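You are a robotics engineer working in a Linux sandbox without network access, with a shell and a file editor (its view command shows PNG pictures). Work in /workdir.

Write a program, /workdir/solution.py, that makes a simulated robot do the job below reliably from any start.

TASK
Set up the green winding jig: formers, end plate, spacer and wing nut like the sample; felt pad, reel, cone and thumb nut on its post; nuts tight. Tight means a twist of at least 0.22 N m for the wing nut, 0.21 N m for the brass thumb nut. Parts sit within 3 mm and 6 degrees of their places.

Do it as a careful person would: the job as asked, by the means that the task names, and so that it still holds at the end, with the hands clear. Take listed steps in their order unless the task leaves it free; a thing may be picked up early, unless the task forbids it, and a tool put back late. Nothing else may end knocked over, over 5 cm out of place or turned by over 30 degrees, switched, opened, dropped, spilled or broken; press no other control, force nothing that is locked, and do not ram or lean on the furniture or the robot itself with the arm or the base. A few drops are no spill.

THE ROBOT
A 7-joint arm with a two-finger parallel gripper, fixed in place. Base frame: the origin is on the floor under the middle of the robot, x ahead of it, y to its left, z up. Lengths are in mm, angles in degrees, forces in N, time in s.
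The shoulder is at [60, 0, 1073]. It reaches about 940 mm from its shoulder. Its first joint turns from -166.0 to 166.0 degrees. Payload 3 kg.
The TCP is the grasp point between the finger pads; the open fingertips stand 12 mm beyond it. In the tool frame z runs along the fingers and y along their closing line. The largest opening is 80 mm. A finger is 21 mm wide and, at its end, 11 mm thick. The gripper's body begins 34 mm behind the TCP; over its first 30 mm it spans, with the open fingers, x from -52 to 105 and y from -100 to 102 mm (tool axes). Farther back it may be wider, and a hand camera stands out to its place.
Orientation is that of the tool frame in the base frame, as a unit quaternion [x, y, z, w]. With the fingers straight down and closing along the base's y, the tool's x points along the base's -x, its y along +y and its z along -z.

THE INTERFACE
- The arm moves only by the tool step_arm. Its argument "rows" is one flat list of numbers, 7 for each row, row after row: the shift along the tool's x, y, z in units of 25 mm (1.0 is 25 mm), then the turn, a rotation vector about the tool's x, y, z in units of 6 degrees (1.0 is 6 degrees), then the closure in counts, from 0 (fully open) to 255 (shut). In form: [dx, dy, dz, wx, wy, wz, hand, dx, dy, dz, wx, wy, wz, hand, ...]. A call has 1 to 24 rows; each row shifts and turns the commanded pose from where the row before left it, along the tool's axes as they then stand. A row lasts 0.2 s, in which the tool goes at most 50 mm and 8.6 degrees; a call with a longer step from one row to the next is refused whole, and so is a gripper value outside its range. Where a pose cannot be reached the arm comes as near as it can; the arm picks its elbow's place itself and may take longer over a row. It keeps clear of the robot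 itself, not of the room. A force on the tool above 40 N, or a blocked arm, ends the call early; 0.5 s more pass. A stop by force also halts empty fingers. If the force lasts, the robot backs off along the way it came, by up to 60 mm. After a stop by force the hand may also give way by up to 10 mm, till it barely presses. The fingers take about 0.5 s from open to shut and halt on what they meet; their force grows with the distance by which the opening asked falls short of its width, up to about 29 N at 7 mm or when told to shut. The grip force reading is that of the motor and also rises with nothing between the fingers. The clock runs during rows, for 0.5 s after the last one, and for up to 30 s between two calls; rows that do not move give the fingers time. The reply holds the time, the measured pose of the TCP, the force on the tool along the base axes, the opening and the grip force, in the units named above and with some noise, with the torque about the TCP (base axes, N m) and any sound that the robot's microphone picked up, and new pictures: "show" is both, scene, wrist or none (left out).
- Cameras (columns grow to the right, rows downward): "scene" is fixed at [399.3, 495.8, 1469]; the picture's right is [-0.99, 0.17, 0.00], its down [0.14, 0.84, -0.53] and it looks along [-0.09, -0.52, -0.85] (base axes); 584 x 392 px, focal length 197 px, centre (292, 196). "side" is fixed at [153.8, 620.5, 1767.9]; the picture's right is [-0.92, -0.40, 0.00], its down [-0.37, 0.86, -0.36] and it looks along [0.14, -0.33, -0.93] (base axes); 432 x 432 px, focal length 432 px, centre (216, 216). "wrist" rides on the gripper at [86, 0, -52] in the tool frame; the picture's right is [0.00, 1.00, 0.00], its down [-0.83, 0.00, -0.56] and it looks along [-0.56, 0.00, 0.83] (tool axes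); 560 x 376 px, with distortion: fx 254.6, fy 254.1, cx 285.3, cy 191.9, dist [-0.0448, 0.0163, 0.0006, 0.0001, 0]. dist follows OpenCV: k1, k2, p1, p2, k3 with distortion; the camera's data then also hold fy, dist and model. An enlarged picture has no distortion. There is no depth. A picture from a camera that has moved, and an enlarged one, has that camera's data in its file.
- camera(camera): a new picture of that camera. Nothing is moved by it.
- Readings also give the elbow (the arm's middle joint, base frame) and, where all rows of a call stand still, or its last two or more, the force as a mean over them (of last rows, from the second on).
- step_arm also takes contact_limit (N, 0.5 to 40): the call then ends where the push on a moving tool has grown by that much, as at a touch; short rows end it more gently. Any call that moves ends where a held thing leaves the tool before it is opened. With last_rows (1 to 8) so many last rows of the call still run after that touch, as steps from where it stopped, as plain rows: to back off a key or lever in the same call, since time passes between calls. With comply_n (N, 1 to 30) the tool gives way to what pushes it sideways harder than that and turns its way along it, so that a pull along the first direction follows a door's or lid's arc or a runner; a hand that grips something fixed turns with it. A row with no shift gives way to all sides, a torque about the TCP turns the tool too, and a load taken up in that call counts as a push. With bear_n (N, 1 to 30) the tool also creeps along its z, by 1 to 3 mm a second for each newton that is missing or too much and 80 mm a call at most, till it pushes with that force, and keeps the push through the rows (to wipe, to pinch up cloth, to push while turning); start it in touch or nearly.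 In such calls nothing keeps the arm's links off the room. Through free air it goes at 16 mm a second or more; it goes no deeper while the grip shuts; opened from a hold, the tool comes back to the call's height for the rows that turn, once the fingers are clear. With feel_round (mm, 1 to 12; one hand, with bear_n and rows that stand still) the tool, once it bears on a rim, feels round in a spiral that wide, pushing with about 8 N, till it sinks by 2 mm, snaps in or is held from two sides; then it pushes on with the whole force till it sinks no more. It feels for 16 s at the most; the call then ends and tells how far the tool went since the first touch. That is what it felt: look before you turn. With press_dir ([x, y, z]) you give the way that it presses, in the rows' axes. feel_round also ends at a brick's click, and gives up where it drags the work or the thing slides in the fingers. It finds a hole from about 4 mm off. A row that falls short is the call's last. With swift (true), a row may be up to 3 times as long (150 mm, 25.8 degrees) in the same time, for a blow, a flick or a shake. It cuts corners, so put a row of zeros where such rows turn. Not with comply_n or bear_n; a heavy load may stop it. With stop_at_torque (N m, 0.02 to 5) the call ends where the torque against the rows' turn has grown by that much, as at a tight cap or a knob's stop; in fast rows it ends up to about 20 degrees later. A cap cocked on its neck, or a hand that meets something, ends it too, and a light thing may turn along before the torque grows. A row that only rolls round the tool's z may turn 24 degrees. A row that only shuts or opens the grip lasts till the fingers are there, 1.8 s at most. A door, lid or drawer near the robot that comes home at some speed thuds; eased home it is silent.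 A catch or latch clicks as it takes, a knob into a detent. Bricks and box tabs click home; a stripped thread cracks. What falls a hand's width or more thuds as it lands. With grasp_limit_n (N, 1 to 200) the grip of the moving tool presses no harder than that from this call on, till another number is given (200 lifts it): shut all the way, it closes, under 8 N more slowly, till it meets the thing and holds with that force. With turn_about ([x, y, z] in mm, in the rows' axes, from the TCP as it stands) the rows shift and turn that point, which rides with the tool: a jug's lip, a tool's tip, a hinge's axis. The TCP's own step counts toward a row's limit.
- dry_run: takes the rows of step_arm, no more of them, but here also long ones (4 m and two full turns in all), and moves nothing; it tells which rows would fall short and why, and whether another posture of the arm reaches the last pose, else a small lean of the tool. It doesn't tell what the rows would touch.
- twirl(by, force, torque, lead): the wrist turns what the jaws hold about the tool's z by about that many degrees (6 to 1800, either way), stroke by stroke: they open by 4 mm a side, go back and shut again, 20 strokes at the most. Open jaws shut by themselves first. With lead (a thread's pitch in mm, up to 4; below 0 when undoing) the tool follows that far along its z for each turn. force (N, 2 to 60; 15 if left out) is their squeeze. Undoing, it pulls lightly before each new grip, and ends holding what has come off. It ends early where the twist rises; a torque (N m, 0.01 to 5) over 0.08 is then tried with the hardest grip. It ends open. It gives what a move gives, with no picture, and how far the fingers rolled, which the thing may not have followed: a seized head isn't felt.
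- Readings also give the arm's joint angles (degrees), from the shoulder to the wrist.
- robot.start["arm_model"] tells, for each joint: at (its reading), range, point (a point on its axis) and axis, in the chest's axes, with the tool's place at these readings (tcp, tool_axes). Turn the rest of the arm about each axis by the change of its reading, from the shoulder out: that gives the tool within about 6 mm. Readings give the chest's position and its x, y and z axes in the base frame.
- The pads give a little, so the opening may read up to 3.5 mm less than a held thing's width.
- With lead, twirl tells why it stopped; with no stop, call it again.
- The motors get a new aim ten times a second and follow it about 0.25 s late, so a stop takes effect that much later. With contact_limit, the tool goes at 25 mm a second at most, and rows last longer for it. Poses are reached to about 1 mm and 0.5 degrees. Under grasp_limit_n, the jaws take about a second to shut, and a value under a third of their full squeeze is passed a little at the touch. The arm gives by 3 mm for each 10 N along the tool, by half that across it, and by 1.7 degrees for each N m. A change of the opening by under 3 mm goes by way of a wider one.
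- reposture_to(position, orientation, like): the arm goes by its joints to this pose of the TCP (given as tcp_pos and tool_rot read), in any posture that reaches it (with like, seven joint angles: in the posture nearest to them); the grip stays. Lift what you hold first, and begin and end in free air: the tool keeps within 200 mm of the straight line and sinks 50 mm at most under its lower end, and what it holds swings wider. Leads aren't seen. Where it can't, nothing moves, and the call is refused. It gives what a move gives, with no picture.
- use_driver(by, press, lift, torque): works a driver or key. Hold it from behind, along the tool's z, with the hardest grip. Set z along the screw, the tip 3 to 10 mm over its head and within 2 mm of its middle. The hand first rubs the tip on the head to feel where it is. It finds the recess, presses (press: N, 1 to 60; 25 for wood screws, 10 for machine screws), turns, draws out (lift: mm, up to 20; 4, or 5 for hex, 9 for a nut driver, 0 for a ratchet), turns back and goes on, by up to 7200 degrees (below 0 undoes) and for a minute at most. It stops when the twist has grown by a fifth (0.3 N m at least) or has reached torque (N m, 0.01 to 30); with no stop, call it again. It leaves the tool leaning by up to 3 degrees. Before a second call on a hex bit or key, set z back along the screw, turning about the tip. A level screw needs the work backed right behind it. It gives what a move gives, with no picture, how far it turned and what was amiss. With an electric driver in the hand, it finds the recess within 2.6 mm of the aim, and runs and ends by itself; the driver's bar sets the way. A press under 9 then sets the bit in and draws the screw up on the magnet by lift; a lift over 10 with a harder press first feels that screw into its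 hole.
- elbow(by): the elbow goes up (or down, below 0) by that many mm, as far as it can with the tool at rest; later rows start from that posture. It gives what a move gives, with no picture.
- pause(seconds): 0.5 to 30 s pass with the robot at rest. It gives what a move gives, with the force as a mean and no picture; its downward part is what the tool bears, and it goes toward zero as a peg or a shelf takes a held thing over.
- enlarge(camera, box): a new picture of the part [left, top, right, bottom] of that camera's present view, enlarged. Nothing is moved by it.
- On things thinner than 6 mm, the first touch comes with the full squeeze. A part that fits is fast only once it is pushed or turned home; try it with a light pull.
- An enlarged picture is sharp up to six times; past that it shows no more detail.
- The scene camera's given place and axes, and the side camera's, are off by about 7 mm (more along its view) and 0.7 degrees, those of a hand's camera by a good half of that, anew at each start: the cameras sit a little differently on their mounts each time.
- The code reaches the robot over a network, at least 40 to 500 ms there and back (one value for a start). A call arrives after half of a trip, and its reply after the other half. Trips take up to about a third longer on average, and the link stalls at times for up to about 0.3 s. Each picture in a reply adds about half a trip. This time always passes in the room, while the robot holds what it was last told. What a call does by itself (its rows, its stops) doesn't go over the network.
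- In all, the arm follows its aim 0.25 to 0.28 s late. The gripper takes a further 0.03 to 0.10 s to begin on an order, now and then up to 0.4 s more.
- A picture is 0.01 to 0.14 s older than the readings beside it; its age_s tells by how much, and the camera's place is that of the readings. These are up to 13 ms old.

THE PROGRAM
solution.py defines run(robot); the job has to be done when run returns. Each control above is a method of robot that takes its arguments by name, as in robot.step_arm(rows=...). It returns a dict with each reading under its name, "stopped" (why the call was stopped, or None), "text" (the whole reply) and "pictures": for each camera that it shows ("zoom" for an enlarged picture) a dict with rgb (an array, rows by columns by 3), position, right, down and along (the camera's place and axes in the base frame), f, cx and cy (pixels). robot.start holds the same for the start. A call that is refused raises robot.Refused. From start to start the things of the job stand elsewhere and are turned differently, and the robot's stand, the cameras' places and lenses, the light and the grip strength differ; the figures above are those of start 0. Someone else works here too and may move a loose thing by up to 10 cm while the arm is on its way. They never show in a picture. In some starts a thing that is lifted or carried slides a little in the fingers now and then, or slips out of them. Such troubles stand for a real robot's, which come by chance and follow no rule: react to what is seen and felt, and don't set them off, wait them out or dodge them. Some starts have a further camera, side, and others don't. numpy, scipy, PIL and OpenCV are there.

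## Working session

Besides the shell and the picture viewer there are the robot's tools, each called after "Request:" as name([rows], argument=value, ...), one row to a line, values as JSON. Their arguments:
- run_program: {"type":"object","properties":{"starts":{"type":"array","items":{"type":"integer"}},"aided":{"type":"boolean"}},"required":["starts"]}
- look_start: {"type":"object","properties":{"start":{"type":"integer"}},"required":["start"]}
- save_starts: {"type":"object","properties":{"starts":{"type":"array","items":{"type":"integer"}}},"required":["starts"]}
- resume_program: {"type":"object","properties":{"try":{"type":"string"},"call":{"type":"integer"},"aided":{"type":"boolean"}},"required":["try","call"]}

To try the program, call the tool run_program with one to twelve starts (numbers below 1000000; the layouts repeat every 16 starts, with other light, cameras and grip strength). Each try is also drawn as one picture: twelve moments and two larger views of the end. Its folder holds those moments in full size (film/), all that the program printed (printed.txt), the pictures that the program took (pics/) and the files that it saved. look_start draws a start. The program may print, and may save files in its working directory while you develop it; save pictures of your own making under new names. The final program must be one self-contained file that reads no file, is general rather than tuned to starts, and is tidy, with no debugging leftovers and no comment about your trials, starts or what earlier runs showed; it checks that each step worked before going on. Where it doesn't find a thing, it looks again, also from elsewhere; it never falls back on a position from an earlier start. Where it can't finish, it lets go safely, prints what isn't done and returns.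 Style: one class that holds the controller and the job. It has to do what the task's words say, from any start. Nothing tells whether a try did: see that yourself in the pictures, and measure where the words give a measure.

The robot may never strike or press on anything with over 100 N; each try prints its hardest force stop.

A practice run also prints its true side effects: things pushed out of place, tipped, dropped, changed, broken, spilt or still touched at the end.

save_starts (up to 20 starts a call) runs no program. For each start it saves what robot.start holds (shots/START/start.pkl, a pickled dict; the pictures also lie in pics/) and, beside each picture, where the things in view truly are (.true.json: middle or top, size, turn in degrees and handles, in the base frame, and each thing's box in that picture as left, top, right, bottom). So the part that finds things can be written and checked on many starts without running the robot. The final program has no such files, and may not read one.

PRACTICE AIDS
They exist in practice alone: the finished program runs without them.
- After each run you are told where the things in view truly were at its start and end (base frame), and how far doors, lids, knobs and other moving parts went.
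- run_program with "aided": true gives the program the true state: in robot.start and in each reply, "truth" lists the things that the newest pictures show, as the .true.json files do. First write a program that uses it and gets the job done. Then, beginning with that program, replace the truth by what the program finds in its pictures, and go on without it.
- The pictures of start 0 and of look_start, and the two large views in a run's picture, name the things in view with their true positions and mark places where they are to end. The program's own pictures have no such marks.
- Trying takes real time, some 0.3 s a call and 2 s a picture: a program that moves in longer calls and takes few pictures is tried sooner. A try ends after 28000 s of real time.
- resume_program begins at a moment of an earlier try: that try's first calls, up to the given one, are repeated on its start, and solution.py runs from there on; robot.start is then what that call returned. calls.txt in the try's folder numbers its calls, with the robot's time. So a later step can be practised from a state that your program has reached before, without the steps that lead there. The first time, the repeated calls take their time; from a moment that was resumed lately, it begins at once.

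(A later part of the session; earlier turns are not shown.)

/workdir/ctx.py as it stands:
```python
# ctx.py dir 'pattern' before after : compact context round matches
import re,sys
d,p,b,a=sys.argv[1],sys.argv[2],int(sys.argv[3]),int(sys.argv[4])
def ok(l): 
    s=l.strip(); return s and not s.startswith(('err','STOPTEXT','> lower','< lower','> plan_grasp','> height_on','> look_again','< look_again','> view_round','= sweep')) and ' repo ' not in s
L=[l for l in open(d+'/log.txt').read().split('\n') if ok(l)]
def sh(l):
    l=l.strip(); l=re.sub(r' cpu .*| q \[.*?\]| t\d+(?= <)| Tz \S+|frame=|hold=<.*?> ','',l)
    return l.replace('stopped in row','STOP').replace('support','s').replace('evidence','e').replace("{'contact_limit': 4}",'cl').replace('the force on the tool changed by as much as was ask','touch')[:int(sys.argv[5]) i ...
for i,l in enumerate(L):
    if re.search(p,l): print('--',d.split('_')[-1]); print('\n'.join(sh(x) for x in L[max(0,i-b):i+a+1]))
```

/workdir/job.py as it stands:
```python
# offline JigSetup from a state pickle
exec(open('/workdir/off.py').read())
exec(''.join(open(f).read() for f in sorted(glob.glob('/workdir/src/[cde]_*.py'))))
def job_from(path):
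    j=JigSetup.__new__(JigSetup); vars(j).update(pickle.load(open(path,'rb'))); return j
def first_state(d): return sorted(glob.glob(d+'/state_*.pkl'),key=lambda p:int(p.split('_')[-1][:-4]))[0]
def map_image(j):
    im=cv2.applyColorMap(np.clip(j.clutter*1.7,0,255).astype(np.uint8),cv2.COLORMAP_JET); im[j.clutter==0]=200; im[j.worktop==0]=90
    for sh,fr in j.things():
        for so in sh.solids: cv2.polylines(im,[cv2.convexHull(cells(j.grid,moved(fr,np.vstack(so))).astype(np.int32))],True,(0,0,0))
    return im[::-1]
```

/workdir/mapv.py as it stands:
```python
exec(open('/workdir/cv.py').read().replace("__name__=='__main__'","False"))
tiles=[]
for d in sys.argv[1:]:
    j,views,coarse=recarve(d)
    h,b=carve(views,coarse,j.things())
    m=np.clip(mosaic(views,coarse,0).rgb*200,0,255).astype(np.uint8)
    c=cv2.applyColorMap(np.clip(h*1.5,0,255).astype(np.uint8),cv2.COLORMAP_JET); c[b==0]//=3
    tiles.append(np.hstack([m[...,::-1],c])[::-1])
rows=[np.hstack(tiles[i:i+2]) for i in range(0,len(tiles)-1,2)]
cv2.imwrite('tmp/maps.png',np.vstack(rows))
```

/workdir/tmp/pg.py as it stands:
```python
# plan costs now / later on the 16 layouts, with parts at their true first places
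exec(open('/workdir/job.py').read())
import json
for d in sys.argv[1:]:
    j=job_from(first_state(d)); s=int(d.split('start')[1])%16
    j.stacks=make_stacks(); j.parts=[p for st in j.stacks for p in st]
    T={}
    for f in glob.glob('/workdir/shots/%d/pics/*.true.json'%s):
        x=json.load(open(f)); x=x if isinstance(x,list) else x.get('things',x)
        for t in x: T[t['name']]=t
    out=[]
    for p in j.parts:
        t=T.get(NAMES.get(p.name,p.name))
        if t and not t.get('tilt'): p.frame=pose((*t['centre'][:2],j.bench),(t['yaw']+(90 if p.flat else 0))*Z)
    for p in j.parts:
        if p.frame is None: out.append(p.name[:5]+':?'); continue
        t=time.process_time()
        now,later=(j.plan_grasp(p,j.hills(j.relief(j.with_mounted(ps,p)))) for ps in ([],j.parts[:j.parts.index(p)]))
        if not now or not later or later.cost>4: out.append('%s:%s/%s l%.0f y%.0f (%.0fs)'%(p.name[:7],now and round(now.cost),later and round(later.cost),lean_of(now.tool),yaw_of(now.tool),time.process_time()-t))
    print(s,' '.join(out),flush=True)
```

Request:
run_program(starts=[112,113,114,115,118,122,123,125])

```text
start 112: the program ran to its end; ended at 769 s after 446 calls; force stops 0; side effects: none; picture: runs/040_start112/film.png
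truly, at the start (base frame, mm): largest former middle [484.0, 265.0, 767.0], turned -32.0 degrees; large former middle [326.0, 416.0, 767.0], turned 106.0 degrees; small former middle [557.0, 146.0, 767.0], turned -103.0 degrees; smallest former middle [395.0, 324.0, 767.0], turned -39.0 degrees; end plate middle [372.0, 531.0, 765.0], turned -139.0 degrees; aluminium spacer middle [472.0, 511.0, 768.0], turned -56.0 degrees; red felt pad middle [550.0, 366.0, 764.0], turned -57.0 degrees; copper reel middle [602.0, 320.0, 782.0], turned -45.0 degrees; black cone middle [243.0, 615.0, 770.0], turned -157.0 degrees; wing nut middle [447.0, 445.0, 768.0], turned 58.0 degrees; brass thumb nut middle [230.0, 446.0, 773.0], turned 8.0 degrees; cone holder middle [85.0, 679.0, 768.0], turned 45.0 degrees; sample former set middle [53.0, 781.0, 823.0], turned -45.0 degrees
truly, at the end (base frame, mm): largest former middle [161.0, 602.0, 819.0], turned -45.0 degrees; large former middle [161.0, 602.0, 834.0], turned 135.0 degrees; small former middle [161.0, 602.0, 849.0], turned -45.0 degrees; smallest former middle [161.0, 603.0, 864.0], turned -45.0 degrees; end plate middle [161.0, 603.0, 877.0], turned -45.0 degrees; aluminium spacer middle [161.0, 602.0, 890.0], turned -25.0 degrees; red felt pad middle [246.0, 518.0, 784.0], turned 63.0 degrees; copper reel middle [246.0, 517.0, 810.0], turned 33.0 degrees; black cone middle [246.0, 518.0, 834.0], turned -84.0 degrees; wing nut middle [161.0, 602.0, 906.0], turned 172.0 degrees; brass thumb nut middle [246.0, 518.0, 849.0], turned -13.0 degrees; cone holder middle [85.0, 679.0, 768.0], turned 45.0 degrees; plastic tub middle [502.0, 700.0, 803.0], turned 135.0 degrees; parts tray middle [318.0, 813.0, 772.0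], turned 135.0 degrees; sample former set middle [53.0, 781.0, 823.0], turned -45.0 degrees
The jig is set up and both nuts are tight.

start 113: the program ran to its end; ended at 787 s after 430 calls; force stops 0; side effects: none; picture: runs/040_start113/film.png
truly, at the start (base frame, mm): largest former middle [677.0, 255.0, 767.0], turned 21.0 degrees; large former middle [523.0, 203.0, 767.0], turned 152.0 degrees; small former middle [863.0, 11.0, 767.0], turned -29.0 degrees; smallest former middle [643.0, 92.0, 767.0], turned -144.0 degrees; end plate middle [561.0, 391.0, 765.0], turned 55.0 degrees; aluminium spacer middle [715.0, 36.0, 768.0], turned -93.0 degrees; red felt pad middle [774.0, -64.0, 764.0], turned -4.0 degrees; copper reel middle [729.0, 142.0, 782.0], turned -55.0 degrees; black cone middle [489.0, 461.0, 768.0], turned 13.0 degrees; wing nut middle [555.0, 306.0, 768.0], turned 103.0 degrees; brass thumb nut middle [408.0, 540.0, 767.0], turned 96.0 degrees; sample former set middle [265.0, 569.0, 823.0], turned -45.0 degrees; cone holder middle [340.0, 506.0, 768.0], turned 37.0 degrees
truly, at the end (base frame, mm): largest former middle [373.0, 390.0, 819.0], turned 135.0 degrees; large former middle [373.0, 390.0, 834.0], turned 135.0 degrees; small former middle [374.0, 390.0, 849.0], turned -45.0 degrees; smallest former middle [374.0, 390.0, 864.0], turned -45.0 degrees; end plate middle [373.0, 391.0, 876.0], turned 135.0 degrees; aluminium spacer middle [374.0, 391.0, 889.0], turned -34.0 degrees; red felt pad middle [458.0, 306.0, 784.0], turned 47.0 degrees; copper reel middle [458.0, 305.0, 810.0], turned -4.0 degrees; black cone middle [458.0, 305.0, 834.0], turned -36.0 degrees; wing nut middle [373.0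, 390.0, 906.0], turned 76.0 degrees; brass thumb nut middle [458.0, 305.0, 849.0], turned 72.0 degrees; cone holder middle [340.0, 506.0, 768.0], turned 37.0 degrees; plastic tub middle [714.0, 488.0, 803.0], turned 135.0 degrees; parts tray middle [530.0, 601.0, 772.0], turned 135.0 degrees; sample former set middle [265.0, 569.0, 823.0], turned -45.0 degrees
The jig is set up and both nuts are tight.

start 114: the program ran to its end; ended at 1040 s after 555 calls; force stops 0; side effects: none; picture: runs/040_start114/film.png
truly, at the start (base frame, mm): largest former middle [701.0, -307.0, 767.0], turned -93.0 degrees; large former middle [825.0, -70.0, 767.0], turned -59.0 degrees; small former middle [691.0, -468.0, 767.0], turned 180.0 degrees; smallest former middle [689.0, -166.0, 767.0], turned 83.0 degrees; end plate middle [807.0, 100.0, 765.0], turned -162.0 degrees; aluminium spacer middle [697.0, -98.0, 768.0], turned 125.0 degrees; red felt pad middle [773.0, -495.0, 764.0], turned -141.0 degrees; copper reel middle [791.0, -415.0, 782.0], turned -82.0 degrees; black cone middle [844.0, 62.0, 773.0], turned 53.0 degrees; wing nut middle [798.0, -222.0, 768.0], turned 49.0 degrees; brass thumb nut middle [768.0, 186.0, 767.0], turned -114.0 degrees; cone holder middle [690.0, 220.0, 768.0], turned 0.0 degrees
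truly, at the end (base frame, mm): largest former middle [690.0, 112.0, 819.0], turned -90.0 degrees; large former middle [690.0, 112.0, 834.0], turned -90.0 degrees; small former middle [690.0, 112.0, 849.0], turned -90.0 degrees; smallest former middle [690.0, 112.0, 864.0], turned 90.0 degrees; end plate middle [690.0, 112.0, 877.0], turned -90.0 degrees; aluminium spacer middle [690.0, 111.0, 890.0], turned 144.0 degrees; red felt pad middle [690.0, -8.0, 784.0], turned 10.0 degrees; copper reel middle [690.0, -9.0, 810.0], turned 57.0 degrees; black cone middle [690.0, -8.0, 834.0], turned -18.0 degrees; wing nut middle [690.0, 112.0, 906.0], turned 81.0 degrees; brass thumb nut middle [690.0, -8.0, 849.0], turned 79.0 degrees; cone holder middle [690.0, 220.0, 768.0], turned 0.0 degrees; plastic tub middle [1000.0, -60.0, 803.0], turned 90.0 degrees; parts tray middle [950.0, 150.0, 772.0], turned 90.0 degrees; sample former set middle [740.0, 315.0, 823.0], turned -90.0 degrees
The jig is set up and both nuts are tight.

start 115: the program ran to its end; ended at 820 s after 479 calls; force stops 0; side effects: none; picture: runs/040_start115/film.png
truly, at the start (base frame, mm): largest former middle [727.0, 157.0, 767.0], turned -50.0 degrees; large former middle [581.0, 302.0, 767.0], turned -44.0 degrees; small former middle [806.0, 57.0, 767.0], turned 125.0 degrees; smallest former middle [687.0, 251.0, 767.0], turned -31.0 degrees; end plate middle [646.0, 437.0, 765.0], turned 63.0 degrees; aluminium spacer middle [742.0, 352.0, 768.0], turned -94.0 degrees; red felt pad middle [797.0, 231.0, 764.0], turned -55.0 degrees; copper reel middle [871.0, 158.0, 782.0], turned -55.0 degrees; black cone middle [315.0, 477.0, 768.0], turned -153.0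 degrees; wing nut middle [541.0, 499.0, 768.0], turned 135.0 degrees; brass thumb nut middle [560.0, 390.0, 767.0], turned -43.0 degrees
truly, at the end (base frame, mm): largest former middle [409.0, 496.0, 819.0], turned -45.0 degrees; large former middle [409.0, 496.0, 834.0], turned -45.0 degrees; small former middle [409.0, 496.0, 849.0], turned 135.0 degrees; smallest former middle [409.0, 496.0, 864.0], turned -45.0 degrees; end plate middle [409.0, 496.0, 877.0], turned 134.0 degrees; aluminium spacer middle [409.0, 496.0, 889.0], turned -67.0 degrees; red felt pad middle [493.0, 412.0, 784.0], turned 78.0 degrees; copper reel middle [494.0, 411.0, 810.0], turned 130.0 degrees; black cone middle [494.0, 411.0, 834.0], turned 33.0 degrees; wing nut middle [409.0, 496.0, 906.0], turned 91.0 degrees; brass thumb nut middle [494.0, 412.0, 849.0], turned -76.0 degrees; cone holder middle [332.0, 573.0, 768.0], turned 45.0 degrees; plastic tub middle [750.0, 594.0, 803.0], turned 135.0 degrees; parts tray middle [566.0, 707.0, 772.0], turned 135.0 degrees; sample former set middle [301.0, 675.0, 823.0], turned -45.0 degrees
The jig is set up and both nuts are tight.

start 118: the program ran to its end; ended at 926 s after 528 calls; force stops 0; side effects: none; picture: runs/040_start118/film.png
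truly, at the start (base frame, mm): largest former middle [586.0, 184.0, 767.0], turned -48.0 degrees; large former middle [408.0, 293.0, 767.0], turned -41.0 degrees; small former middle [660.0, 94.0, 767.0], turned 170.0 degrees; smallest former middle [553.0, 299.0, 767.0], turned -34.0 degrees; end plate middle [507.0, 374.0, 765.0], turned 116.0 degrees; aluminium spacer middle [493.0, 214.0, 768.0], turned 109.0 degrees; red felt pad middle [659.0, 256.0, 764.0], turned -46.0 degrees; copper reel middle [709.0, 214.0, 782.0], turned -45.0 degrees; black cone middle [396.0, 520.0, 768.0], turned -62.0 degrees; wing nut middle [454.0, 477.0, 768.0], turned -158.0 degrees; brass thumb nut middle [330.0, 533.0, 767.0], turned 27.0 degrees; cone holder middle [191.0, 573.0, 768.0], turned 45.0 degrees
truly, at the end (base frame, mm): largest former middle [267.0, 497.0, 819.0], turned -45.0 degrees; large former middle [267.0, 496.0, 834.0], turned -45.0 degrees; small former middle [267.0, 496.0, 849.0], turned -45.0 degrees; smallest former middle [267.0, 496.0, 864.0], turned -45.0 degrees; end plate middle [267.0, 497.0, 877.0], turned -45.0 degrees; aluminium spacer middle [267.0, 496.0, 890.0], turned 152.0 degrees; red felt pad middle [352.0, 412.0, 784.0], turned -45.0 degrees; copper reel middle [352.0, 412.0, 810.0], turned 33.0 degrees; black cone middle [352.0, 412.0, 834.0], turned 153.0 degrees; wing nut middle [267.0, 496.0, 906.0], turned 133.0 degrees; brass thumb nut middle [352.0, 412.0, 849.0], turned -161.0 degrees; cone holder middle [191.0, 573.0, 768.0], turned 45.0 degrees; plastic tub middle [608.0, 594.0, 803.0], turned 135.0 degrees; sample former set middle [159.0, 675.0, 823.0], turned -45.0 degrees; parts tray middle [423.0, 710.0, 772.0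], turned 135.0 degrees
The jig is set up and both nuts are tight.

start 122: the program ran to its end; ended at 853 s after 446 calls; force stops 0; side effects: none; picture: runs/040_start122/film.png
truly, at the start (base frame, mm): largest former middle [615.0, 286.0, 767.0], turned -44.0 degrees; large former middle [515.0, 374.0, 767.0], turned 119.0 degrees; small former middle [737.0, 136.0, 767.0], turned 4.0 degrees; smallest former middle [595.0, 486.0, 767.0], turned -47.0 degrees; end plate middle [541.0, 561.0, 765.0], turned 142.0 degrees; aluminium spacer middle [474.0, 598.0, 768.0], turned -136.0 degrees; red felt pad middle [689.0, 361.0, 764.0], turned -73.0 degrees; copper reel middle [826.0, 226.0, 782.0], turned 138.0 degrees; black cone middle [327.0, 704.0, 768.0], turned -135.0 degrees; wing nut middle [634.0, 208.0, 768.0], turned 27.0 degrees; brass thumb nut middle [473.0, 630.0, 767.0], turned -24.0 degrees
truly, at the end (base frame, mm): largest former middle [338.0, 567.0, 819.0], turned -45.0 degrees; large former middle [338.0, 567.0, 834.0], turned 135.0 degrees; small former middle [338.0, 567.0, 849.0], turned 135.0 degrees; smallest former middle [338.0, 567.0, 864.0], turned -45.0 degrees; end plate middle [338.0, 567.0, 876.0], turned 135.0 degrees; aluminium spacer middle [338.0, 567.0, 889.0], turned -134.0 degrees; red felt pad middle [423.0, 482.0, 784.0], turned 86.0 degrees; copper reel middle [423.0, 482.0, 810.0], turned -39.0 degrees; black cone middle [423.0, 482.0, 834.0], turned -87.0 degrees; wing nut middle [338.0, 567.0, 906.0], turned 92.0 degrees; brass thumb nut middle [423.0, 482.0, 849.0], turned 82.0 degrees; cone holder middle [262.0, 643.0, 768.0], turned 45.0 degrees; plastic tub middle [679.0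, 665.0, 803.0], turned 135.0 degrees; parts tray middle [495.0, 778.0, 772.0], turned 135.0 degrees; sample former set middle [230.0, 746.0, 823.0], turned -45.0 degrees
The jig is set up and both nuts are tight.

start 123: the program ran to its end; ended at 747 s after 407 calls; force stops 0; side effects: none; picture: runs/040_start123/film.png
truly, at the start (base frame, mm): largest former middle [403.0, 199.0, 767.0], turned -38.0 degrees; large former middle [259.0, 356.0, 767.0], turned -125.0 degrees; small former middle [491.0, 98.0, 767.0], turned 27.0 degrees; smallest former middle [352.0, 289.0, 767.0], turned -43.0 degrees; end plate middle [337.0, 461.0, 765.0], turned -132.0 degrees; aluminium spacer middle [187.0, 624.0, 768.0], turned -146.0 degrees; red felt pad middle [555.0, 164.0, 764.0], turned 22.0 degrees; copper reel middle [427.0, 369.0, 782.0], turned -113.0 degrees; black cone middle [279.0, 536.0, 768.0], turned -20.0 degrees; wing nut middle [503.0, 248.0, 768.0], turned 93.0 degrees; brass thumb nut middle [133.0, 651.0, 767.0], turned -80.0 degrees; oil can middle [633.0, 293.0, 853.0], turned 155.0 degrees; rewound fan stator middle [636.0, 495.0, 837.0], turned -155.0 degrees
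truly, at the end (base frame, mm): largest former middle [90.0, 532.0, 819.0], turned -45.0 degrees; large former middle [91.0, 532.0, 834.0], turned -45.0 degrees; small former middle [91.0, 532.0, 849.0], turned 135.0 degrees; smallest former middle [90.0, 532.0, 864.0], turned -45.0 degrees; end plate middle [91.0, 532.0, 876.0], turned -44.0 degrees; aluminium spacer middle [91.0, 531.0, 889.0], turned -138.0 degrees; red felt pad middle [176.0, 448.0, 784.0], turned 83.0 degrees; copper reel middle [175.0, 446.0, 810.0], turned -65.0 degrees; black cone middle [175.0, 446.0, 834.0], turned 9.0 degrees; wing nut middle [91.0, 532.0, 906.0], turned 108.0 degrees; brass thumb nut middle [175.0, 447.0, 849.0], turned -119.0 degrees; cone holder middle [14.0, 608.0, 768.0], turned 45.0 degrees; plastic tub middle [431.0, 629.0, 803.0], turned 135.0 degrees; parts tray middle [247.0, 742.0, 772.0], turned 135.0 degrees; sample former set middle [-18.0, 711.0, 823.0], turned -45.0 degrees
The jig is set up and both nuts are tight.

start 125: the program ran to its end; ended at 790 s after 448 calls; force stops 0; side effects: none; picture: runs/040_start125/film.png
truly, at the start (base frame, mm): largest former middle [599.0, 107.0, 767.0], turned -51.0 degrees; large former middle [429.0, 237.0, 767.0], turned 104.0 degrees; small former middle [665.0, 29.0, 767.0], turned -58.0 degrees; smallest former middle [566.0, 217.0, 767.0], turned -50.0 degrees; end plate middle [448.0, 420.0, 765.0], turned 9.0 degrees; aluminium spacer middle [315.0, 256.0, 768.0], turned 38.0 degrees; red felt pad middle [652.0, 199.0, 764.0], turned -45.0 degrees; copper reel middle [556.0, 334.0, 782.0], turned -138.0 degrees; black cone middle [350.0, 527.0, 768.0], turned 57.0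 degrees; wing nut middle [522.0, 148.0, 768.0], turned 157.0 degrees; brass thumb nut middle [91.0, 525.0, 767.0], turned 105.0 degrees; cone holder middle [191.0, 502.0, 768.0], turned 45.0 degrees; sample former set middle [159.0, 605.0, 823.0], turned -45.0 degrees
truly, at the end (base frame, mm): largest former middle [267.0, 426.0, 819.0], turned -46.0 degrees; large former middle [268.0, 426.0, 834.0], turned 134.0 degrees; small former middle [267.0, 426.0, 849.0], turned -45.0 degrees; smallest former middle [267.0, 426.0, 864.0], turned -45.0 degrees; end plate middle [267.0, 425.0, 877.0], turned -45.0 degrees; aluminium spacer middle [267.0, 426.0, 889.0], turned 59.0 degrees; red felt pad middle [352.0, 341.0, 784.0], turned 65.0 degrees; copper reel middle [352.0, 340.0, 810.0], turned -19.0 degrees; black cone middle [352.0, 341.0, 834.0], turned 29.0 degrees; wing nut middle [267.0, 426.0, 906.0], turned -94.0 degrees; brass thumb nut middle [352.0, 341.0, 849.0], turned -100.0 degrees; cone holder middle [191.0, 502.0, 768.0], turned 45.0 degrees; plastic tub middle [608.0, 523.0, 803.0], turned 135.0 degrees; parts tray middle [424.0, 636.0, 772.0], turned 135.0 degrees; sample former set middle [159.0, 605.0, 823.0], turned -45.0 degrees
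The jig is set up and both nuts are tight.
```

```bash
cd /workdir; python3 sm.py runs/040_start* | cut -c1-700
```

```text
start112 survey x x x |clear p(thumbnut) x set_down p(cone) x set_down |largeforme p f |largeforme p f |smallforme p |smallforme p f |endplate p f |space p |wingnut p run_down |feltpad p |reel p |cone p f |thumbnut p run_down ||T wingnut |wingnut |wingnut ||T thumbnut |thumbnut |thumbnut END real 1011 cpu 77
start113 survey x |clear |largeforme p f |largeforme p |smallforme p x set_down p |smallforme p f |endplate p f |space p f |wingnut p x set_down p run_down |feltpad p |reel p |cone p f |thumbnut p run_down ||T wingnut |wingnut |wingnut ||T thumbnut |thumbnut |thumbnut END real 1133 cpu 53
start114 survey x x |clear p(cone) x set_down |largeforme p |largeforme p |smallforme p |smallforme p |endplate PICKFAIL PICKFAIL PICKFAIL PICKFAIL PICKFAIL PICKFAIL PICKFAIL PICKFAIL PICKFAIL p x set_down p |space p |wingnut p f run_down |feltpad p x set_down p f |reel p x set_down p |cone p f |thumbnut p x set_down p run_down ||T wingnut |wingnut |wingnut ||T thumbnut |thumbnut |thumbnut END real 1452 cpu 178
start115 survey |clear |largeforme p |largeforme p |smallforme p |smallforme p |endplate p |space p |wingnut p x set_down p run_down |feltpad p |reel p x set_down p |cone p x set_down p |thumbnut p x set_down p run_down ||T wingnut |wingnut |wingnut ||T thumbnut |thumbnut |thumbnut |thumbnut END real 1165 cpu 80
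start118 survey x x x |clear p(thumbnut) x set_down |largeforme p |largeforme p |smallforme PICKFAIL find p |smallforme p |endplate p DROP put_on_pin-FAIL X X X find p DROP put_on_pin-FAIL find p measure_hold-FAIL put_on_pin-FAIL x set_down p |space p |wingnut p run_down |feltpad PICKFAIL p f |reel p |cone PICKFAIL find p f |thumbnut p run_down ||T wingnut |wingnut |wingnut ||T thumbnut |thumbnut |thumbnut END real 1269 cpu 114
start122 survey |clear p(cone) x set_down |largeforme p |largeforme p DROP put_on_pin-FAIL find p f |smallforme p f |smallforme p f |endplate p |space p f |wingnut p run_down |feltpad p f |reel p x set_down p |cone p |thumbnut p run_down ||T wingnut |wingnut |wingnut ||T thumbnut |thumbnut |thumbnut END real 1080 cpu 69
start123 survey |clear |largeforme p |largeforme p |smallforme p |smallforme p f |endplate p |space p |wingnut p x set_down p f run_down |feltpad p f |reel p |cone p |thumbnut p run_down ||T wingnut |wingnut |wingnut ||T thumbnut |thumbnut |thumbnut END real 970 cpu 49
start125 survey |clear |largeforme p |largeforme p |smallforme p f |smallforme p f |endplate p f slide_on-FAIL |space p |wingnut p run_down |feltpad p f |reel p DROP put_on_pin-FAIL X X X find p |cone p |thumbnut p x set_down p run_down ||T wingnut |wingnut |wingnut ||T thumbnut |thumbnut |thumbnut END real 1057 cpu 70
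```

```bash
cd /workdir && awk '/> install end plate/,/< install/' runs/040_start114/log.txt > tmp/l.txt; mkdir -p tmp/d; cp tmp/l.txt tmp/d/log.txt; python3 ctx.py tmp/d '> install' 0 110 190
```

```text
-- tmp/d
> install end plate
< height_on_pin None
> pick_up end plate
< plan_grasp {tool=<806.6 99.8 777.5 y-48.1 t30.0> span=59.19 opening=73.19 cost=60.94}
#140 step 3  <690.9 112.6 1005.9 y-179.7 t0.2> F [-0.9, 0.6, -0.9] w 45.0 0.0
#142 step 1  <806.5 99.7 1004.9 y-47.8 t30.0> F [0.4, 1.0, -0.2] w 72.9 0.1
#143 step 3  <809.3 101.7 907.8 y-48.0 t30.0> F [-0.4, 0.1, 0.0] w 72.9 0.1
= fit [view44] {<806.5 99.9 760.3 y107.7 t0.0> s=0.83 e=168.35}
#145 step 1  <808.3 101.7 907.1 y-48.4 t29.9> F [0.0, -0.5, -0.6] w 72.9 0.1
#146 step 24 cl <807.4 98.9 864.6 y-48.5 t29.8> F [0.1, -0.1, -0.6] w 72.9 0.0 STOP 11: touch
#147 step 18 cl <807.4 98.8 863.7 y-48.5 t29.8> F [2.4, -0.1, 1.8] w 72.9 0.0 STOP 2: touche
< pick_up False
< height_on_pin None
> pick_up end plate
< plan_grasp {tool=<806.5 99.9 773.8 y-72.3 t0.0> span=46.00 opening=60.00 cost=61.62}
#148 step 4  <806.4 97.8 1003.5 y-48.3 t29.8> F [0.0, -1.1, -1.5] w 72.9 0.1
#150 step 1  <806.5 99.9 1005.1 y-72.4 t0.3> F [-1.2, -1.0, -0.6] w 59.8 0.1
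#151 step 2  <807.3 102.2 926.0 y-72.4 t0.3> F [0.8, 0.8, 0.9] w 59.8 0.0
= fit [view45] {<806.4 99.7 760.3 y107.7 t0.0> s=0.78 e=143.99}
#153 step 1  <807.0 101.1 925.6 y-72.4 t0.3> F [0.3, -0.1, 0.4] w 59.8 0.0
#154 step 24 cl <806.6 99.4 837.7 y-72.4 t0.2> F [0.4, 0.4, 0.1] w 59.8 0.2 STOP 20: touch
#155 step 13 cl <805.8 99.4 837.6 y-72.4 t0.4> F [-0.1, 0.5, 0.2] w 59.8 0.1 STOP 2: touche
< pick_up False
< height_on_pin None
> pick_up end plate
< plan_grasp {tool=<806.4 99.7 773.8 y107.7 t0.0> span=46.00 opening=60.00 cost=61.62}
#156 step 5  <804.8 99.0 1003.4 y-72.4 t0.3> F [0.7, -0.1, 0.2] w 59.8 0.1
#158 step 1  <806.1 99.9 1005.0 y107.8 t0.2> F [-0.2, -0.3, -0.3] w 59.8 0.1
#159 step 2  <804.3 101.0 923.6 y107.8 t0.2> F [0.8, 0.2, -0.1] w 59.8 0.0
= fit [view46] {<806.7 99.6 760.3 y107.7 t0.0> s=0.88 e=177.19}
#161 step 1  <804.3 100.9 923.2 y107.8 t0.2> F [0.1, 0.3, 0.3] w 59.8 0.0
#162 step 24 cl <805.4 99.4 837.7 y107.8 t0.1> F [-0.5, -0.9, 1.0] w 59.8 0.0 STOP 19: touch
#163 step 13 cl <805.3 99.4 837.6 y108.0 t0.2> F [0.8, -0.3, 1.5] w 59.8 0.0 STOP 2: touche
< pick_up False
< height_on_pin None
> pick_up end plate
< plan_grasp {tool=<806.7 99.6 777.6 y131.7 t33.0> span=58.19 opening=72.19 cost=62.25}
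#164 step 5  <808.4 100.7 1006.6 y107.8 t0.2> F [-0.6, 0.0, -0.6] w 59.8 0.1
#166 step 1  <807.1 99.7 1005.6 y131.8 t33.0> F [0.3, 0.0, 0.0] w 71.7 0.0
#167 step 3  <806.0 101.1 913.1 y131.8 t33.1> F [0.2, -0.3, -1.0] w 71.7 0.1
= fit [view47] {<806.4 100.5 760.3 y108.1 t0.0> s=0.90 e=160.69}
#169 step 1  <806.0 101.7 912.2 y132.4 t33.1> F [-0.4, 0.4, -0.5] w 71.7 0.0
#170 step 24 cl <806.2 101.0 868.6 y132.4 t32.9> F [0.4, 0.1, 0.2] w 71.7 0.1 STOP 10: touch
#171 step 19 cl <806.3 101.3 868.0 y132.3 t32.8> F [-0.4, 0.0, 0.6] w 71.7 0.0 STOP 3: touche
< pick_up False
< height_on_pin None
> pick_up end plate
< plan_grasp {tool=<797.2 110.7 775.5 y-47.9 t10.0> span=59.93 opening=73.93 cost=63.20}
#172 step 4  <807.0 101.4 1002.7 y132.4 t32.9> F [0.6, 0.5, -0.2] w 71.7 0.0
#174 step 1  <796.7 111.0 1005.6 y-47.6 t10.3> F [0.1, 0.3, -0.2] w 74.0 0.1
#175 step 3  <799.5 112.6 901.5 y-47.7 t10.2> F [-0.1, -0.8, 0.1] w 74.0 0.1
= fit [view48] {<806.5 99.7 760.3 y107.5 t0.0> s=0.79 e=157.54}
#177 step 1  <799.1 111.0 901.2 y-48.3 t10.1> F [-0.3, -0.1, 0.1] w 74.0 0.0
#178 step 24 cl <798.0 109.5 838.5 y-48.4 t10.0> F [0.2, -0.7, 0.4] w 74.0 0.0 STOP 15: touch
#179 step 13 cl <798.1 109.4 838.3 y-48.4 t10.0> F [-0.1, 0.3, 0.5] w 74.0 0.0 STOP 2: touche
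< pick_up False
< height_on_pin None
> pick_up end plate
< plan_grasp {tool=<806.5 99.7 773.8 y131.5 t0.0> span=58.19 opening=72.19 cost=63.33}
#180 step 5  <799.8 109.3 1007.0 y-48.3 t10.1> F [0.0, 0.6, -0.6] w 74.0 0.1
#182 step 1  <806.3 99.6 1004.8 y131.7 t0.3> F [-0.8, -0.2, 0.5] w 72.7 0.0
#183 step 3  <807.2 99.7 911.8 y131.7 t0.1> F [0.9, -0.5, 1.8] w 72.7 0.0
= fit [view49] {<806.8 99.6 760.3 y107.5 t0.0> s=0.88 e=191.97}
#185 step 1  <806.9 99.6 911.3 y131.7 t0.2> F [0.5, 1.4, -0.2] w 72.7 0.0
#186 step 24 cl <807.2 99.6 793.9 y131.7 t0.3> F [0.4, 0.2, 0.2] w 72.7 0.1
#187 step 4 cl <807.3 98.8 785.1 y131.8 t0.4> F [0.8, -1.3, -0.5] w 72.7 0.0 STOP 4: touche
#188 step 3 cl <807.0 98.8 785.3 y131.9 t0.4> F [2.4, -1.3, -0.8] w 72.7 0.0 STOP 2: touche
< pick_up False
< height_on_pin None
> pick_up end plate
< plan_grasp {tool=<806.8 99.6 777.5 y83.5 t128.0> span=58.19 opening=65.19 cost=64.01}
#189 step 6  <805.5 101.2 1008.4 y131.5 t0.1> F [-0.5, -0.1, -0.6] w 72.7 0.1
#191 step 1  <806.9 99.3 1005.0 y83.4 t127.9> F [0.0, -0.5, 0.6] w 65.3 0.2
#192 step 3  <809.3 100.0 881.7 y83.7 t127.7> F [0.0, 0.4, 0.6] w 65.3 0.1
= fit [view50] {<806.5 99.5 760.3 y107.7 t0.0> s=0.93 e=175.04}
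#194 step 1  <807.9 99.6 879.6 y83.4 t127.9> F [-0.2, -0.8, 0.1] w 65.3 0.0
#195 step 21 cl <807.7 99.1 834.4 y83.3 t127.8> F [-1.0, -0.2, 0.4] w 65.3 0.1 STOP 11: touch
#196 step 12 cl <807.1 99.1 834.5 y83.3 t127.9> F [-0.1, 0.0, -0.2] w 65.3 0.0 STOP 2: touche
< pick_up False
< height_on_pin None
> pick_up end plate
< plan_grasp {tool=<806.5 99.5 777.6 y-84.3 t33.0> span=51.50 opening=65.50 cost=64.58}
#197 step 5  <807.1 99.9 1003.1 y83.4 t127.9> F [0.2, 0.1, 0.4] w 65.3 0.1
#199 step 1  <806.5 99.3 1005.4 y-84.2 t33.1> F [-0.1, -0.6, 0.5] w 65.3 0.1
#200 step 2  <805.3 100.7 923.6 y-84.1 t33.2> F [-0.4, 0.2, 1.6] w 65.3 0.0
= fit [view51] {<806.6 98.4 760.3 y107.2 t0.0> s=0.84 e=108.91}
#202 step 1  <805.2 99.2 922.7 y-84.7 t33.1> F [-0.8, -0.4, 0.1] w 65.3 0.1
#203 step 24 cl <806.4 97.6 819.7 y-84.8 t33.1> F [0.2, -0.9, 1.1] w 65.3 0.1 STOP 23: touch
#204 step 9 cl <806.1 97.9 819.2 y-84.9 t33.2> F [-0.4, -0.3, 1.3] w 65.3 0.1 STOP 3: touche
< pick_up False
< height_on_pin None
> pick_up end plate
< plan_grasp {tool=<806.6 98.4 776.7 y107.2 t20.0> span=46.00 opening=60.00 cost=64.67}
#205 step 5  <806.1 102.9 1005.8 y-85.1 t33.0> F [-0.1, 0.4, -0.5] w 65.3 0.0
#207 step 1  <806.4 98.4 1004.6 y107.4 t20.1> F [-0.1, -0.7, 0.4] w 60.0 0.0
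#208 step 2  <808.4 99.0 924.5 y107.4 t20.2> F [0.8, -0.8, 0.0] w 60.0 0.1
= fit [view52] {<806.8 99.7 760.3 y107.7 t0.0> s=0.92 e=181.86}
#210 step 1  <807.9 99.9 924.4 y107.4 t20.1> F [-0.9, 0.7, -0.6] w 60.0 0.0
#211 step 24 cl <805.5 98.1 816.8 y107.5 t20.2> F [0.5, -0.6, 0.6] w 60.0 0.0 STOP 24: touch
#212 step 9 cl <806.4 100.1 804.0 y107.5 t19.8> F [0.2, -0.8, 1.3] w 60.0 0.1 STOP 5: touche
< pick_up False
< height_on_pin None
> pick_up end plate
< plan_grasp {tool=<806.8 99.7 777.8 y107.7 t40.0> span=46.00 opening=60.00 cost=66.21}
#213 step 6  <804.3 97.8 1005.9 y107.5 t19.7> F [0.0, -0.5, 0.0] w 60.0 0.1
#215 step 1  <806.8 99.4 1004.8 y107.5 t40.0> F [0.2, -0.3, 0.2] w 60.0 0.1
#216 step 2  <807.7 100.5 931.5 y107.6 t40.2> F [0.0, -0.3, 0.5] w 60.0 0.1
= fit [view53] {<806.5 99.4 760.3 y107.7 t0.0> s=0.96 e=170.47}
#218 step 1  <807.6 100.5 929.8 y107.5 t40.0> F [0.2, 0.7, 0.2] w 60.0 0.0
#219 step 24 cl <806.2 99.7 808.2 y107.5 t40.1> F [0.2, -0.3, 0.7] w 60.0 0.0
#220 step 6 cl <806.6 98.6 779.5 y107.8 t39.9> F [-1.1, 0.3, 2.7] w 60.0 0.1
```

```bash
cd /workdir && for d in runs/040_start114 runs/038_start98 runs/034_start82; do echo $d; grep -A5 '> is_in_the_way end plate' $d/log.txt | grep '<' | cut -c1-200; awk '/> install end plate/,/< install/' $d/log.txt | grep '< plan_grasp' | head -2 | cut -c1-200; done; cat pg.py; cat cv.py; python3 mapv.py runs/040_start114 runs/038_start98
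```

```text
runs/040_start114
         < plan_grasp {tool=<806.6 99.8 777.7 y83.9 t134.0> hold=<-12.5 0.0 12.1 y-0.0 t134.0> span=58.19 opening=72.19 cost=58.21} cpu 1.4 real 277
         < plan_grasp {tool=<806.6 99.8 777.5 y-48.1 t30.0> hold=<-8.6 0.0 14.8 y-180.0 t30.0> span=59.19 opening=73.19 cost=60.94} cpu 1.3 real 279
       < is_in_the_way False cpu 2.8 real 279
         < plan_grasp {tool=<806.6 99.8 777.5 y-48.1 t30.0> hold=<-8.6 0.0 14.8 y-180.0 t30.0> span=59.19 opening=73.19 cost=60.94} cpu 1.1 real 488
         < plan_grasp {tool=<806.5 99.9 773.8 y-72.3 t0.0> hold=<0.0 0.0 13.5 y-180.0 t0.0> span=46.00 opening=60.00 cost=61.62} cpu 1.1 real 502
runs/038_start98
         < plan_grasp {tool=<807.8 101.0 773.8 y131.9 t0.0> hold=<-0.0 0.0 13.5 y0.0 t0.0> span=58.19 opening=72.19 cost=5.52} cpu 0.3 real 329
         < plan_grasp {tool=<817.1 90.6 773.8 y131.9 t0.0> hold=<14.0 0.0 13.5 y0.0 t0.0> span=59.93 opening=73.93 cost=8.06} cpu 0.5 real 329
       < is_in_the_way False cpu 0.9 real 329
         < plan_grasp {tool=<817.1 90.6 773.8 y131.9 t0.0> hold=<14.0 0.0 13.5 y0.0 t0.0> span=59.93 opening=73.93 cost=8.06} cpu 0.4 real 557
runs/034_start82
         < plan_grasp {tool=<807.4 101.2 773.7 y120.2 t0.0> hold=<0.0 0.0 13.5 y-0.0 t0.0> span=51.50 opening=65.50 cost=8.67} cpu 0.3 real 240
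         < plan_grasp {tool=<816.8 90.8 773.7 y132.2 t0.0> hold=<14.0 0.0 13.5 y0.0 t0.0> span=59.93 opening=73.93 cost=9.86} cpu 0.4 real 241
       < is_in_the_way False cpu 0.8 real 241
         < plan_grasp {tool=<816.8 90.8 773.7 y132.2 t0.0> hold=<14.0 0.0 13.5 y0.0 t0.0> span=59.93 opening=73.93 cost=9.86} cpu 0.7 real 414
         < plan_grasp {tool=<806.4 108.2 775.3 y131.8 t10.0> hold=<-2.6 0.0 14.9 y0.0 t10.0> span=51.50 opening=65.50 cost=10.32} cpu 0.6 real 440
# plan costs of every part as first seen, per run
exec(open('/workdir/job.py').read())
for d in sys.argv[1:]:
    j=job_from(first_state(d)); out=[]; t=time.time()
    for i,p in enumerate(j.parts):
        if p.frame is None: continue
        p.failed_grasps=[]; p.flat=17*(i<5)
        things=[(JIG,j.jig)]+[(q.shape,j.seat_of(q)) for q in j.parts[:i]]+[(q.shape,q.frame) for q in j.parts[i+1:] if q.frame is not None]
        g=j.plan_grasp(p,j.hills(j.relief(things)))
        if not g or g.cost>4.5: out.append('%s %s'%(p.name[:9],g and '%.0f@%.0f'%(g.cost,lean_of(g.tool))))
    print(d[-7:],'; '.join(out),'%.1fs'%(time.time()-t),flush=True)
# carve again offline
exec(open('/workdir/job.py').read())
import re
def recarve(d):
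    j=job_from(first_state(d)); L=open(d+'/log.txt').read()
    a=L.index('> survey'); m=re.search(r'< survey \[view(\d+).*\.\.(\d+)\]',L[a:]); views=[]
    for n in range(int(m[1]),int(m[1])+int(m[2])):
        v=load('%s/v%03d.pkl'%(d,n))['view']; v.frame=v.frame@j.mount; v.rgb=v.rgb/j.white; views.append(v)
    coarse = make_grid(j.jig @ pose((-160, -110, 0)), (400, 210), 3)
    s=-mosaic(views,coarse,0).edges.real.mean(1)[158:]; k=s.argmax(); t=s.copy(); t[max(0,k-3):k+4]=0
    print(d[-11:],'edge y',(158+k-105)*3-110,'%.2f next %.2f'%(s[k],t.max()),flush=True)
    return j,views,coarse
if __name__=='__main__':
    for d in sys.argv[1:]: recarve(d)
40_start114 edge y 100 0.88 next 0.26
038_start98 edge y 100 0.86 next 0.33
```

View /workdir/tmp/maps.png

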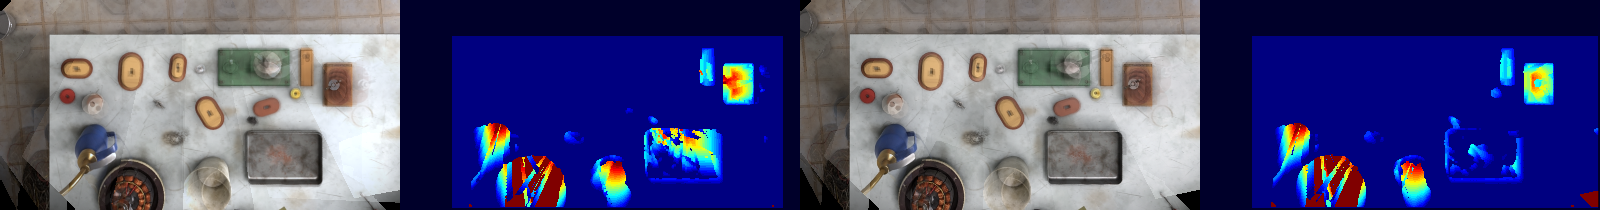

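```bash
cd /workdir && cat job.py; grep -E '^ *(>|<) (examine|search|map_bench)|= fit .*view.*view.*view' runs/040_start114/log.txt | head -70 | cut -c1-170
```

```text
# offline JigSetup from a state pickle
exec(open('/workdir/off.py').read())
exec(''.join(open(f).read() for f in sorted(glob.glob('/workdir/src/[cde]_*.py'))))
def job_from(path):
    j=JigSetup.__new__(JigSetup); vars(j).update(pickle.load(open(path,'rb'))); return j
def first_state(d): return sorted(glob.glob(d+'/state_*.pkl'),key=lambda p:int(p.split('_')[-1][:-4]))[0]
def map_image(j):
    im=cv2.applyColorMap(np.clip(j.clutter*1.7,0,255).astype(np.uint8),cv2.COLORMAP_JET); im[j.clutter==0]=200; im[j.worktop==0]=90
    for sh,fr in j.things():
        for so in sh.solids: cv2.polylines(im,[cv2.convexHull(cells(j.grid,moved(fr,np.vstack(so))).astype(np.int32))],True,(0,0,0))
    return im[::-1]
     > map_bench [view1 view8 view9 view10 view11 view12 view13 ..15] 
       > search [largest former large former small former smallest former end plate spacer wing nut ..11] [view1 view8 view9 view10 view11 view12 view13 ..15] {matrix=<11
         = fit [view19 view18 view20] {frame=<700.2 -307.3 760.3 y177.1 t0.0> support=0.89 evidence=467.69}
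         = fit [view15 view16 view14] {frame=<824.7 -70.5 760.3 y-149.1 t0.0> support=0.89 evidence=450.50}
         = fit [view20 view19 view21] {frame=<690.8 -469.1 760.3 y89.6 t0.0> support=0.89 evidence=369.93}
         = fit [view16 view17 view14] {frame=<688.9 -166.7 760.3 y173.2 t0.0> support=0.92 evidence=288.89}
         = fit [view10 view11 view15] {frame=<806.6 99.8 760.3 y107.9 t0.0> support=0.91 evidence=217.44}
         = fit [view14 view16 view13] {frame=<696.1 -98.6 760.3 y90.5 t0.0> support=0.76 evidence=72.17}
         = fit [view16 view19 view15] {frame=<797.6 -222.2 760.3 y-134.1 t0.0> support=0.72 evidence=51.42}
         = fit [view21 view20 view18] {frame=<526.3 -685.5 760.3 y123.2 t0.0> support=0.27 evidence=-7.45}
         = fit [view15 view10 view14] {frame=<842.1 50.0 760.3 y111.6 t0.0> support=0.38 evidence=7.11}
         = fit [view21 view20 view18] {frame=<585.9 -684.0 760.3 y150.9 t0.0> support=0.32 evidence=-2.17}
         = fit [view16 view15 view14] {frame=<902.3 -154.9 760.3 y127.4 t0.0> support=0.52 evidence=20.97}
         = fit [view16 view15 view19] {frame=<890.7 -206.9 760.3 y142.0 t0.0> support=0.38 evidence=4.29}
         = fit [view20 view19 view21] {frame=<772.7 -496.1 760.3 y89.6 t0.0> support=0.83 evidence=119.70}
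         = fit [view19 view20 view18] {frame=<791.0 -415.4 760.3 y90.3 t0.0> support=0.78 evidence=250.57}
         = fit [view15 view10 view14] {frame=<848.0 58.4 760.3 y85.5 t0.0> support=0.46 evidence=20.49}
         = fit [view10 view11 view9] {frame=<894.2 236.4 760.3 y89.0 t0.0> support=0.40 evidence=5.78}
         = fit [view19 view20 view21] {frame=<783.9 -460.9 760.3 y85.2 t0.0> support=0.25 evidence=-16.87}
         = fit [view10 view11 view9] {frame=<947.2 233.1 760.3 y90.1 t0.0> support=0.27 evidence=-10.99}
         = fit [view21 view20 view18] {frame=<544.8 -682.6 760.3 y92.5 t0.0> support=0.32 evidence=-1.94}
         = fit [view21 view20 view18] {frame=<596.7 -564.1 760.3 y87.1 t0.0> support=0.21 evidence=-22.12}
         = fit [view11 view10 view1] {frame=<767.5 185.5 760.3 y86.8 t0.0> support=0.83 evidence=80.49}
         > examine wing nut [797.8, -222.8, 760.3] 
           = fit [view22 view23 view24] {frame=<797.6 -222.2 759.7 y49.1 t0.7> support=0.82 evidence=93.38}
           = fit [view22 view23 view24] {frame=<798.3 -222.7 759.6 y43.6 t7.4> support=0.66 evidence=62.02}
           = fit [view22 view23 view24] {frame=<797.5 -222.4 760.0 y30.4 t1.4> support=0.52 evidence=33.15}
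           = fit [view22 view23 view24] {frame=<797.6 -222.3 759.9 y61.0 t0.5> support=0.57 evidence=43.87}
           = fit [view22 view23 view24] {frame=<797.5 -222.4 759.8 y66.6 t2.6> support=0.54 evidence=37.66}
           = fit [view22 view23 view24] {frame=<797.5 -222.3 760.3 y49.2 t0.0> support=0.80 evidence=88.91}
         < examine True cpu 1.2 real 117
         > examine cone [845.9, 59.2, 760.3] 
           = fit [view25 view26 view27] {frame=<847.7 55.9 759.7 y-1.8 t6.3> support=0.35 evidence=-0.84}
           = fit [view25 view26 view27] {frame=<847.0 55.1 773.0 y-179.9 t2.2> support=0.28 evidence=-15.87}
           = fit [view25 view26 view27] {frame=<837.2 66.0 773.6 y54.4 t90.1> support=0.86 evidence=79.92}
           = fit [view25 view26 view27] {frame=<845.3 53.9 774.7 y-123.4 t18.7> support=0.30 evidence=-13.15}
           = fit [view25 view26 view27] {frame=<839.9 50.5 778.3 y-157.7 t130.6> support=0.30 evidence=-12.15}
           = fit [view25 view26 view27] {frame=<842.2 49.9 771.6 y-113.6 t130.8> support=0.31 evidence=-10.26}
           = fit [view25 view26 view27] {frame=<839.4 48.5 769.9 y-143.9 t120.5> support=0.30 evidence=-11.08}
           = fit [view25 view26 view27] {frame=<837.6 59.3 771.9 y-178.9 t34.0> support=0.36 evidence=2.11}
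           = fit [view25 view26 view27] {frame=<842.8 52.8 778.9 y-176.7 t13.1> support=0.26 evidence=-20.21}
           = fit [view25 view26 view27] {frame=<848.2 54.6 773.1 y-65.5 t17.8> support=0.30 evidence=-11.91}
           = fit [view25 view26 view27] {frame=<838.5 50.2 774.4 y-160.3 t120.9> support=0.32 evidence=-7.48}
           = fit [view25 view26 view27] {frame=<838.6 49.8 775.2 y-112.7 t127.2> support=0.31 evidence=-9.72}
           = fit [view25 view26 view27] {frame=<836.4 57.6 773.3 y-149.4 t119.8> support=0.31 evidence=-7.82}
           = fit [view25 view26 view27] {frame=<854.8 52.7 773.6 y39.0 t90.2> support=0.68 evidence=53.54}
           = fit [view25 view26 view27] {frame=<834.3 56.1 774.9 y-157.2 t103.6> support=0.36 evidence=2.60}
           = fit [view25 view26 view27] {frame=<842.7 49.4 774.9 y-90.9 t43.2> support=0.32 evidence=-6.02}
           = fit [view25 view26 view27] {frame=<843.6 50.6 781.1 y-55.5 t39.1> support=0.30 evidence=-12.00}
           = fit [view25 view26 view27] {frame=<848.2 58.3 759.5 y-117.5 t17.0> support=0.35 evidence=-0.83}
           = fit [view25 view26 view27] {frame=<849.2 57.4 773.1 y9.1 t14.7> support=0.31 evidence=-8.96}
           = fit [view25 view26 view27] {frame=<848.6 57.1 772.7 y54.7 t19.3> support=0.33 evidence=-4.10}
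           = fit [view25 view26 view27] {frame=<845.5 55.8 772.2 y120.8 t18.9> support=0.24 evidence=-25.38}
           = fit [view25 view26 view27] {frame=<839.6 53.4 772.5 y144.2 t120.5> support=0.30 evidence=-11.41}
           = fit [view25 view26 view27] {frame=<837.9 48.7 770.7 y-130.3 t108.8> support=0.34 evidence=-3.06}
           = fit [view25 view26 view27] {frame=<843.3 61.5 760.3 y55.3 t0.0> support=0.26 evidence=-15.79}
         < examine True cpu 5.2 real 147
       < search None cpu 13.0 real 147
     < map_bench None cpu 14.5 real 152
         > examine cone [662.6, -230.0, 760.3] 
           = fit [view29 view30 view31] {frame=<657.7 -231.6 760.3 y-1.4 t0.3> support=0.78 evidence=73.08}
           = fit [view29 view30 view31] {frame=<657.6 -231.6 777.0 y-175.5 t7.7> support=0.45 evidence=23.53}
           = fit [view29 view30 view31] {frame=<657.6 -231.6 776.9 y117.3 t7.9> support=0.45 evidence=23.01}
           = fit [view29 view30 view31] {frame=<657.6 -231.6 776.9 y70.9 t7.8> support=0.45 evidence=22.68}
           = fit [view29 view30 view31] {frame=<657.8 -231.5 775.1 y-124.3 t15.4> support=0.37 evidence=3.54}
           = fit [view29 view30 view31] {frame=<657.2 -231.4 782.0 y-178.7 t2.8> support=0.46 evidence=26.45}
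           = fit [view29 view30 view31] {frame=<657.7 -231.6 760.3 y178.4 t0.3> support=0.78 evidence=73.28}
           = fit [view29 view30 view31] {frame=<657.7 -231.5 760.3 y121.0 t0.3> support=0.78 evidence=72.57}
           = fit [view29 view30 view31] {frame=<657.7 -231.0 774.9 y94.8 t21.3> support=0.40 evidence=10.95}
           = fit [view29 view30 view31] {frame=<657.7 -231.6 760.3 y-1.9 t0.3> support=0.78 evidence=73.10}
```

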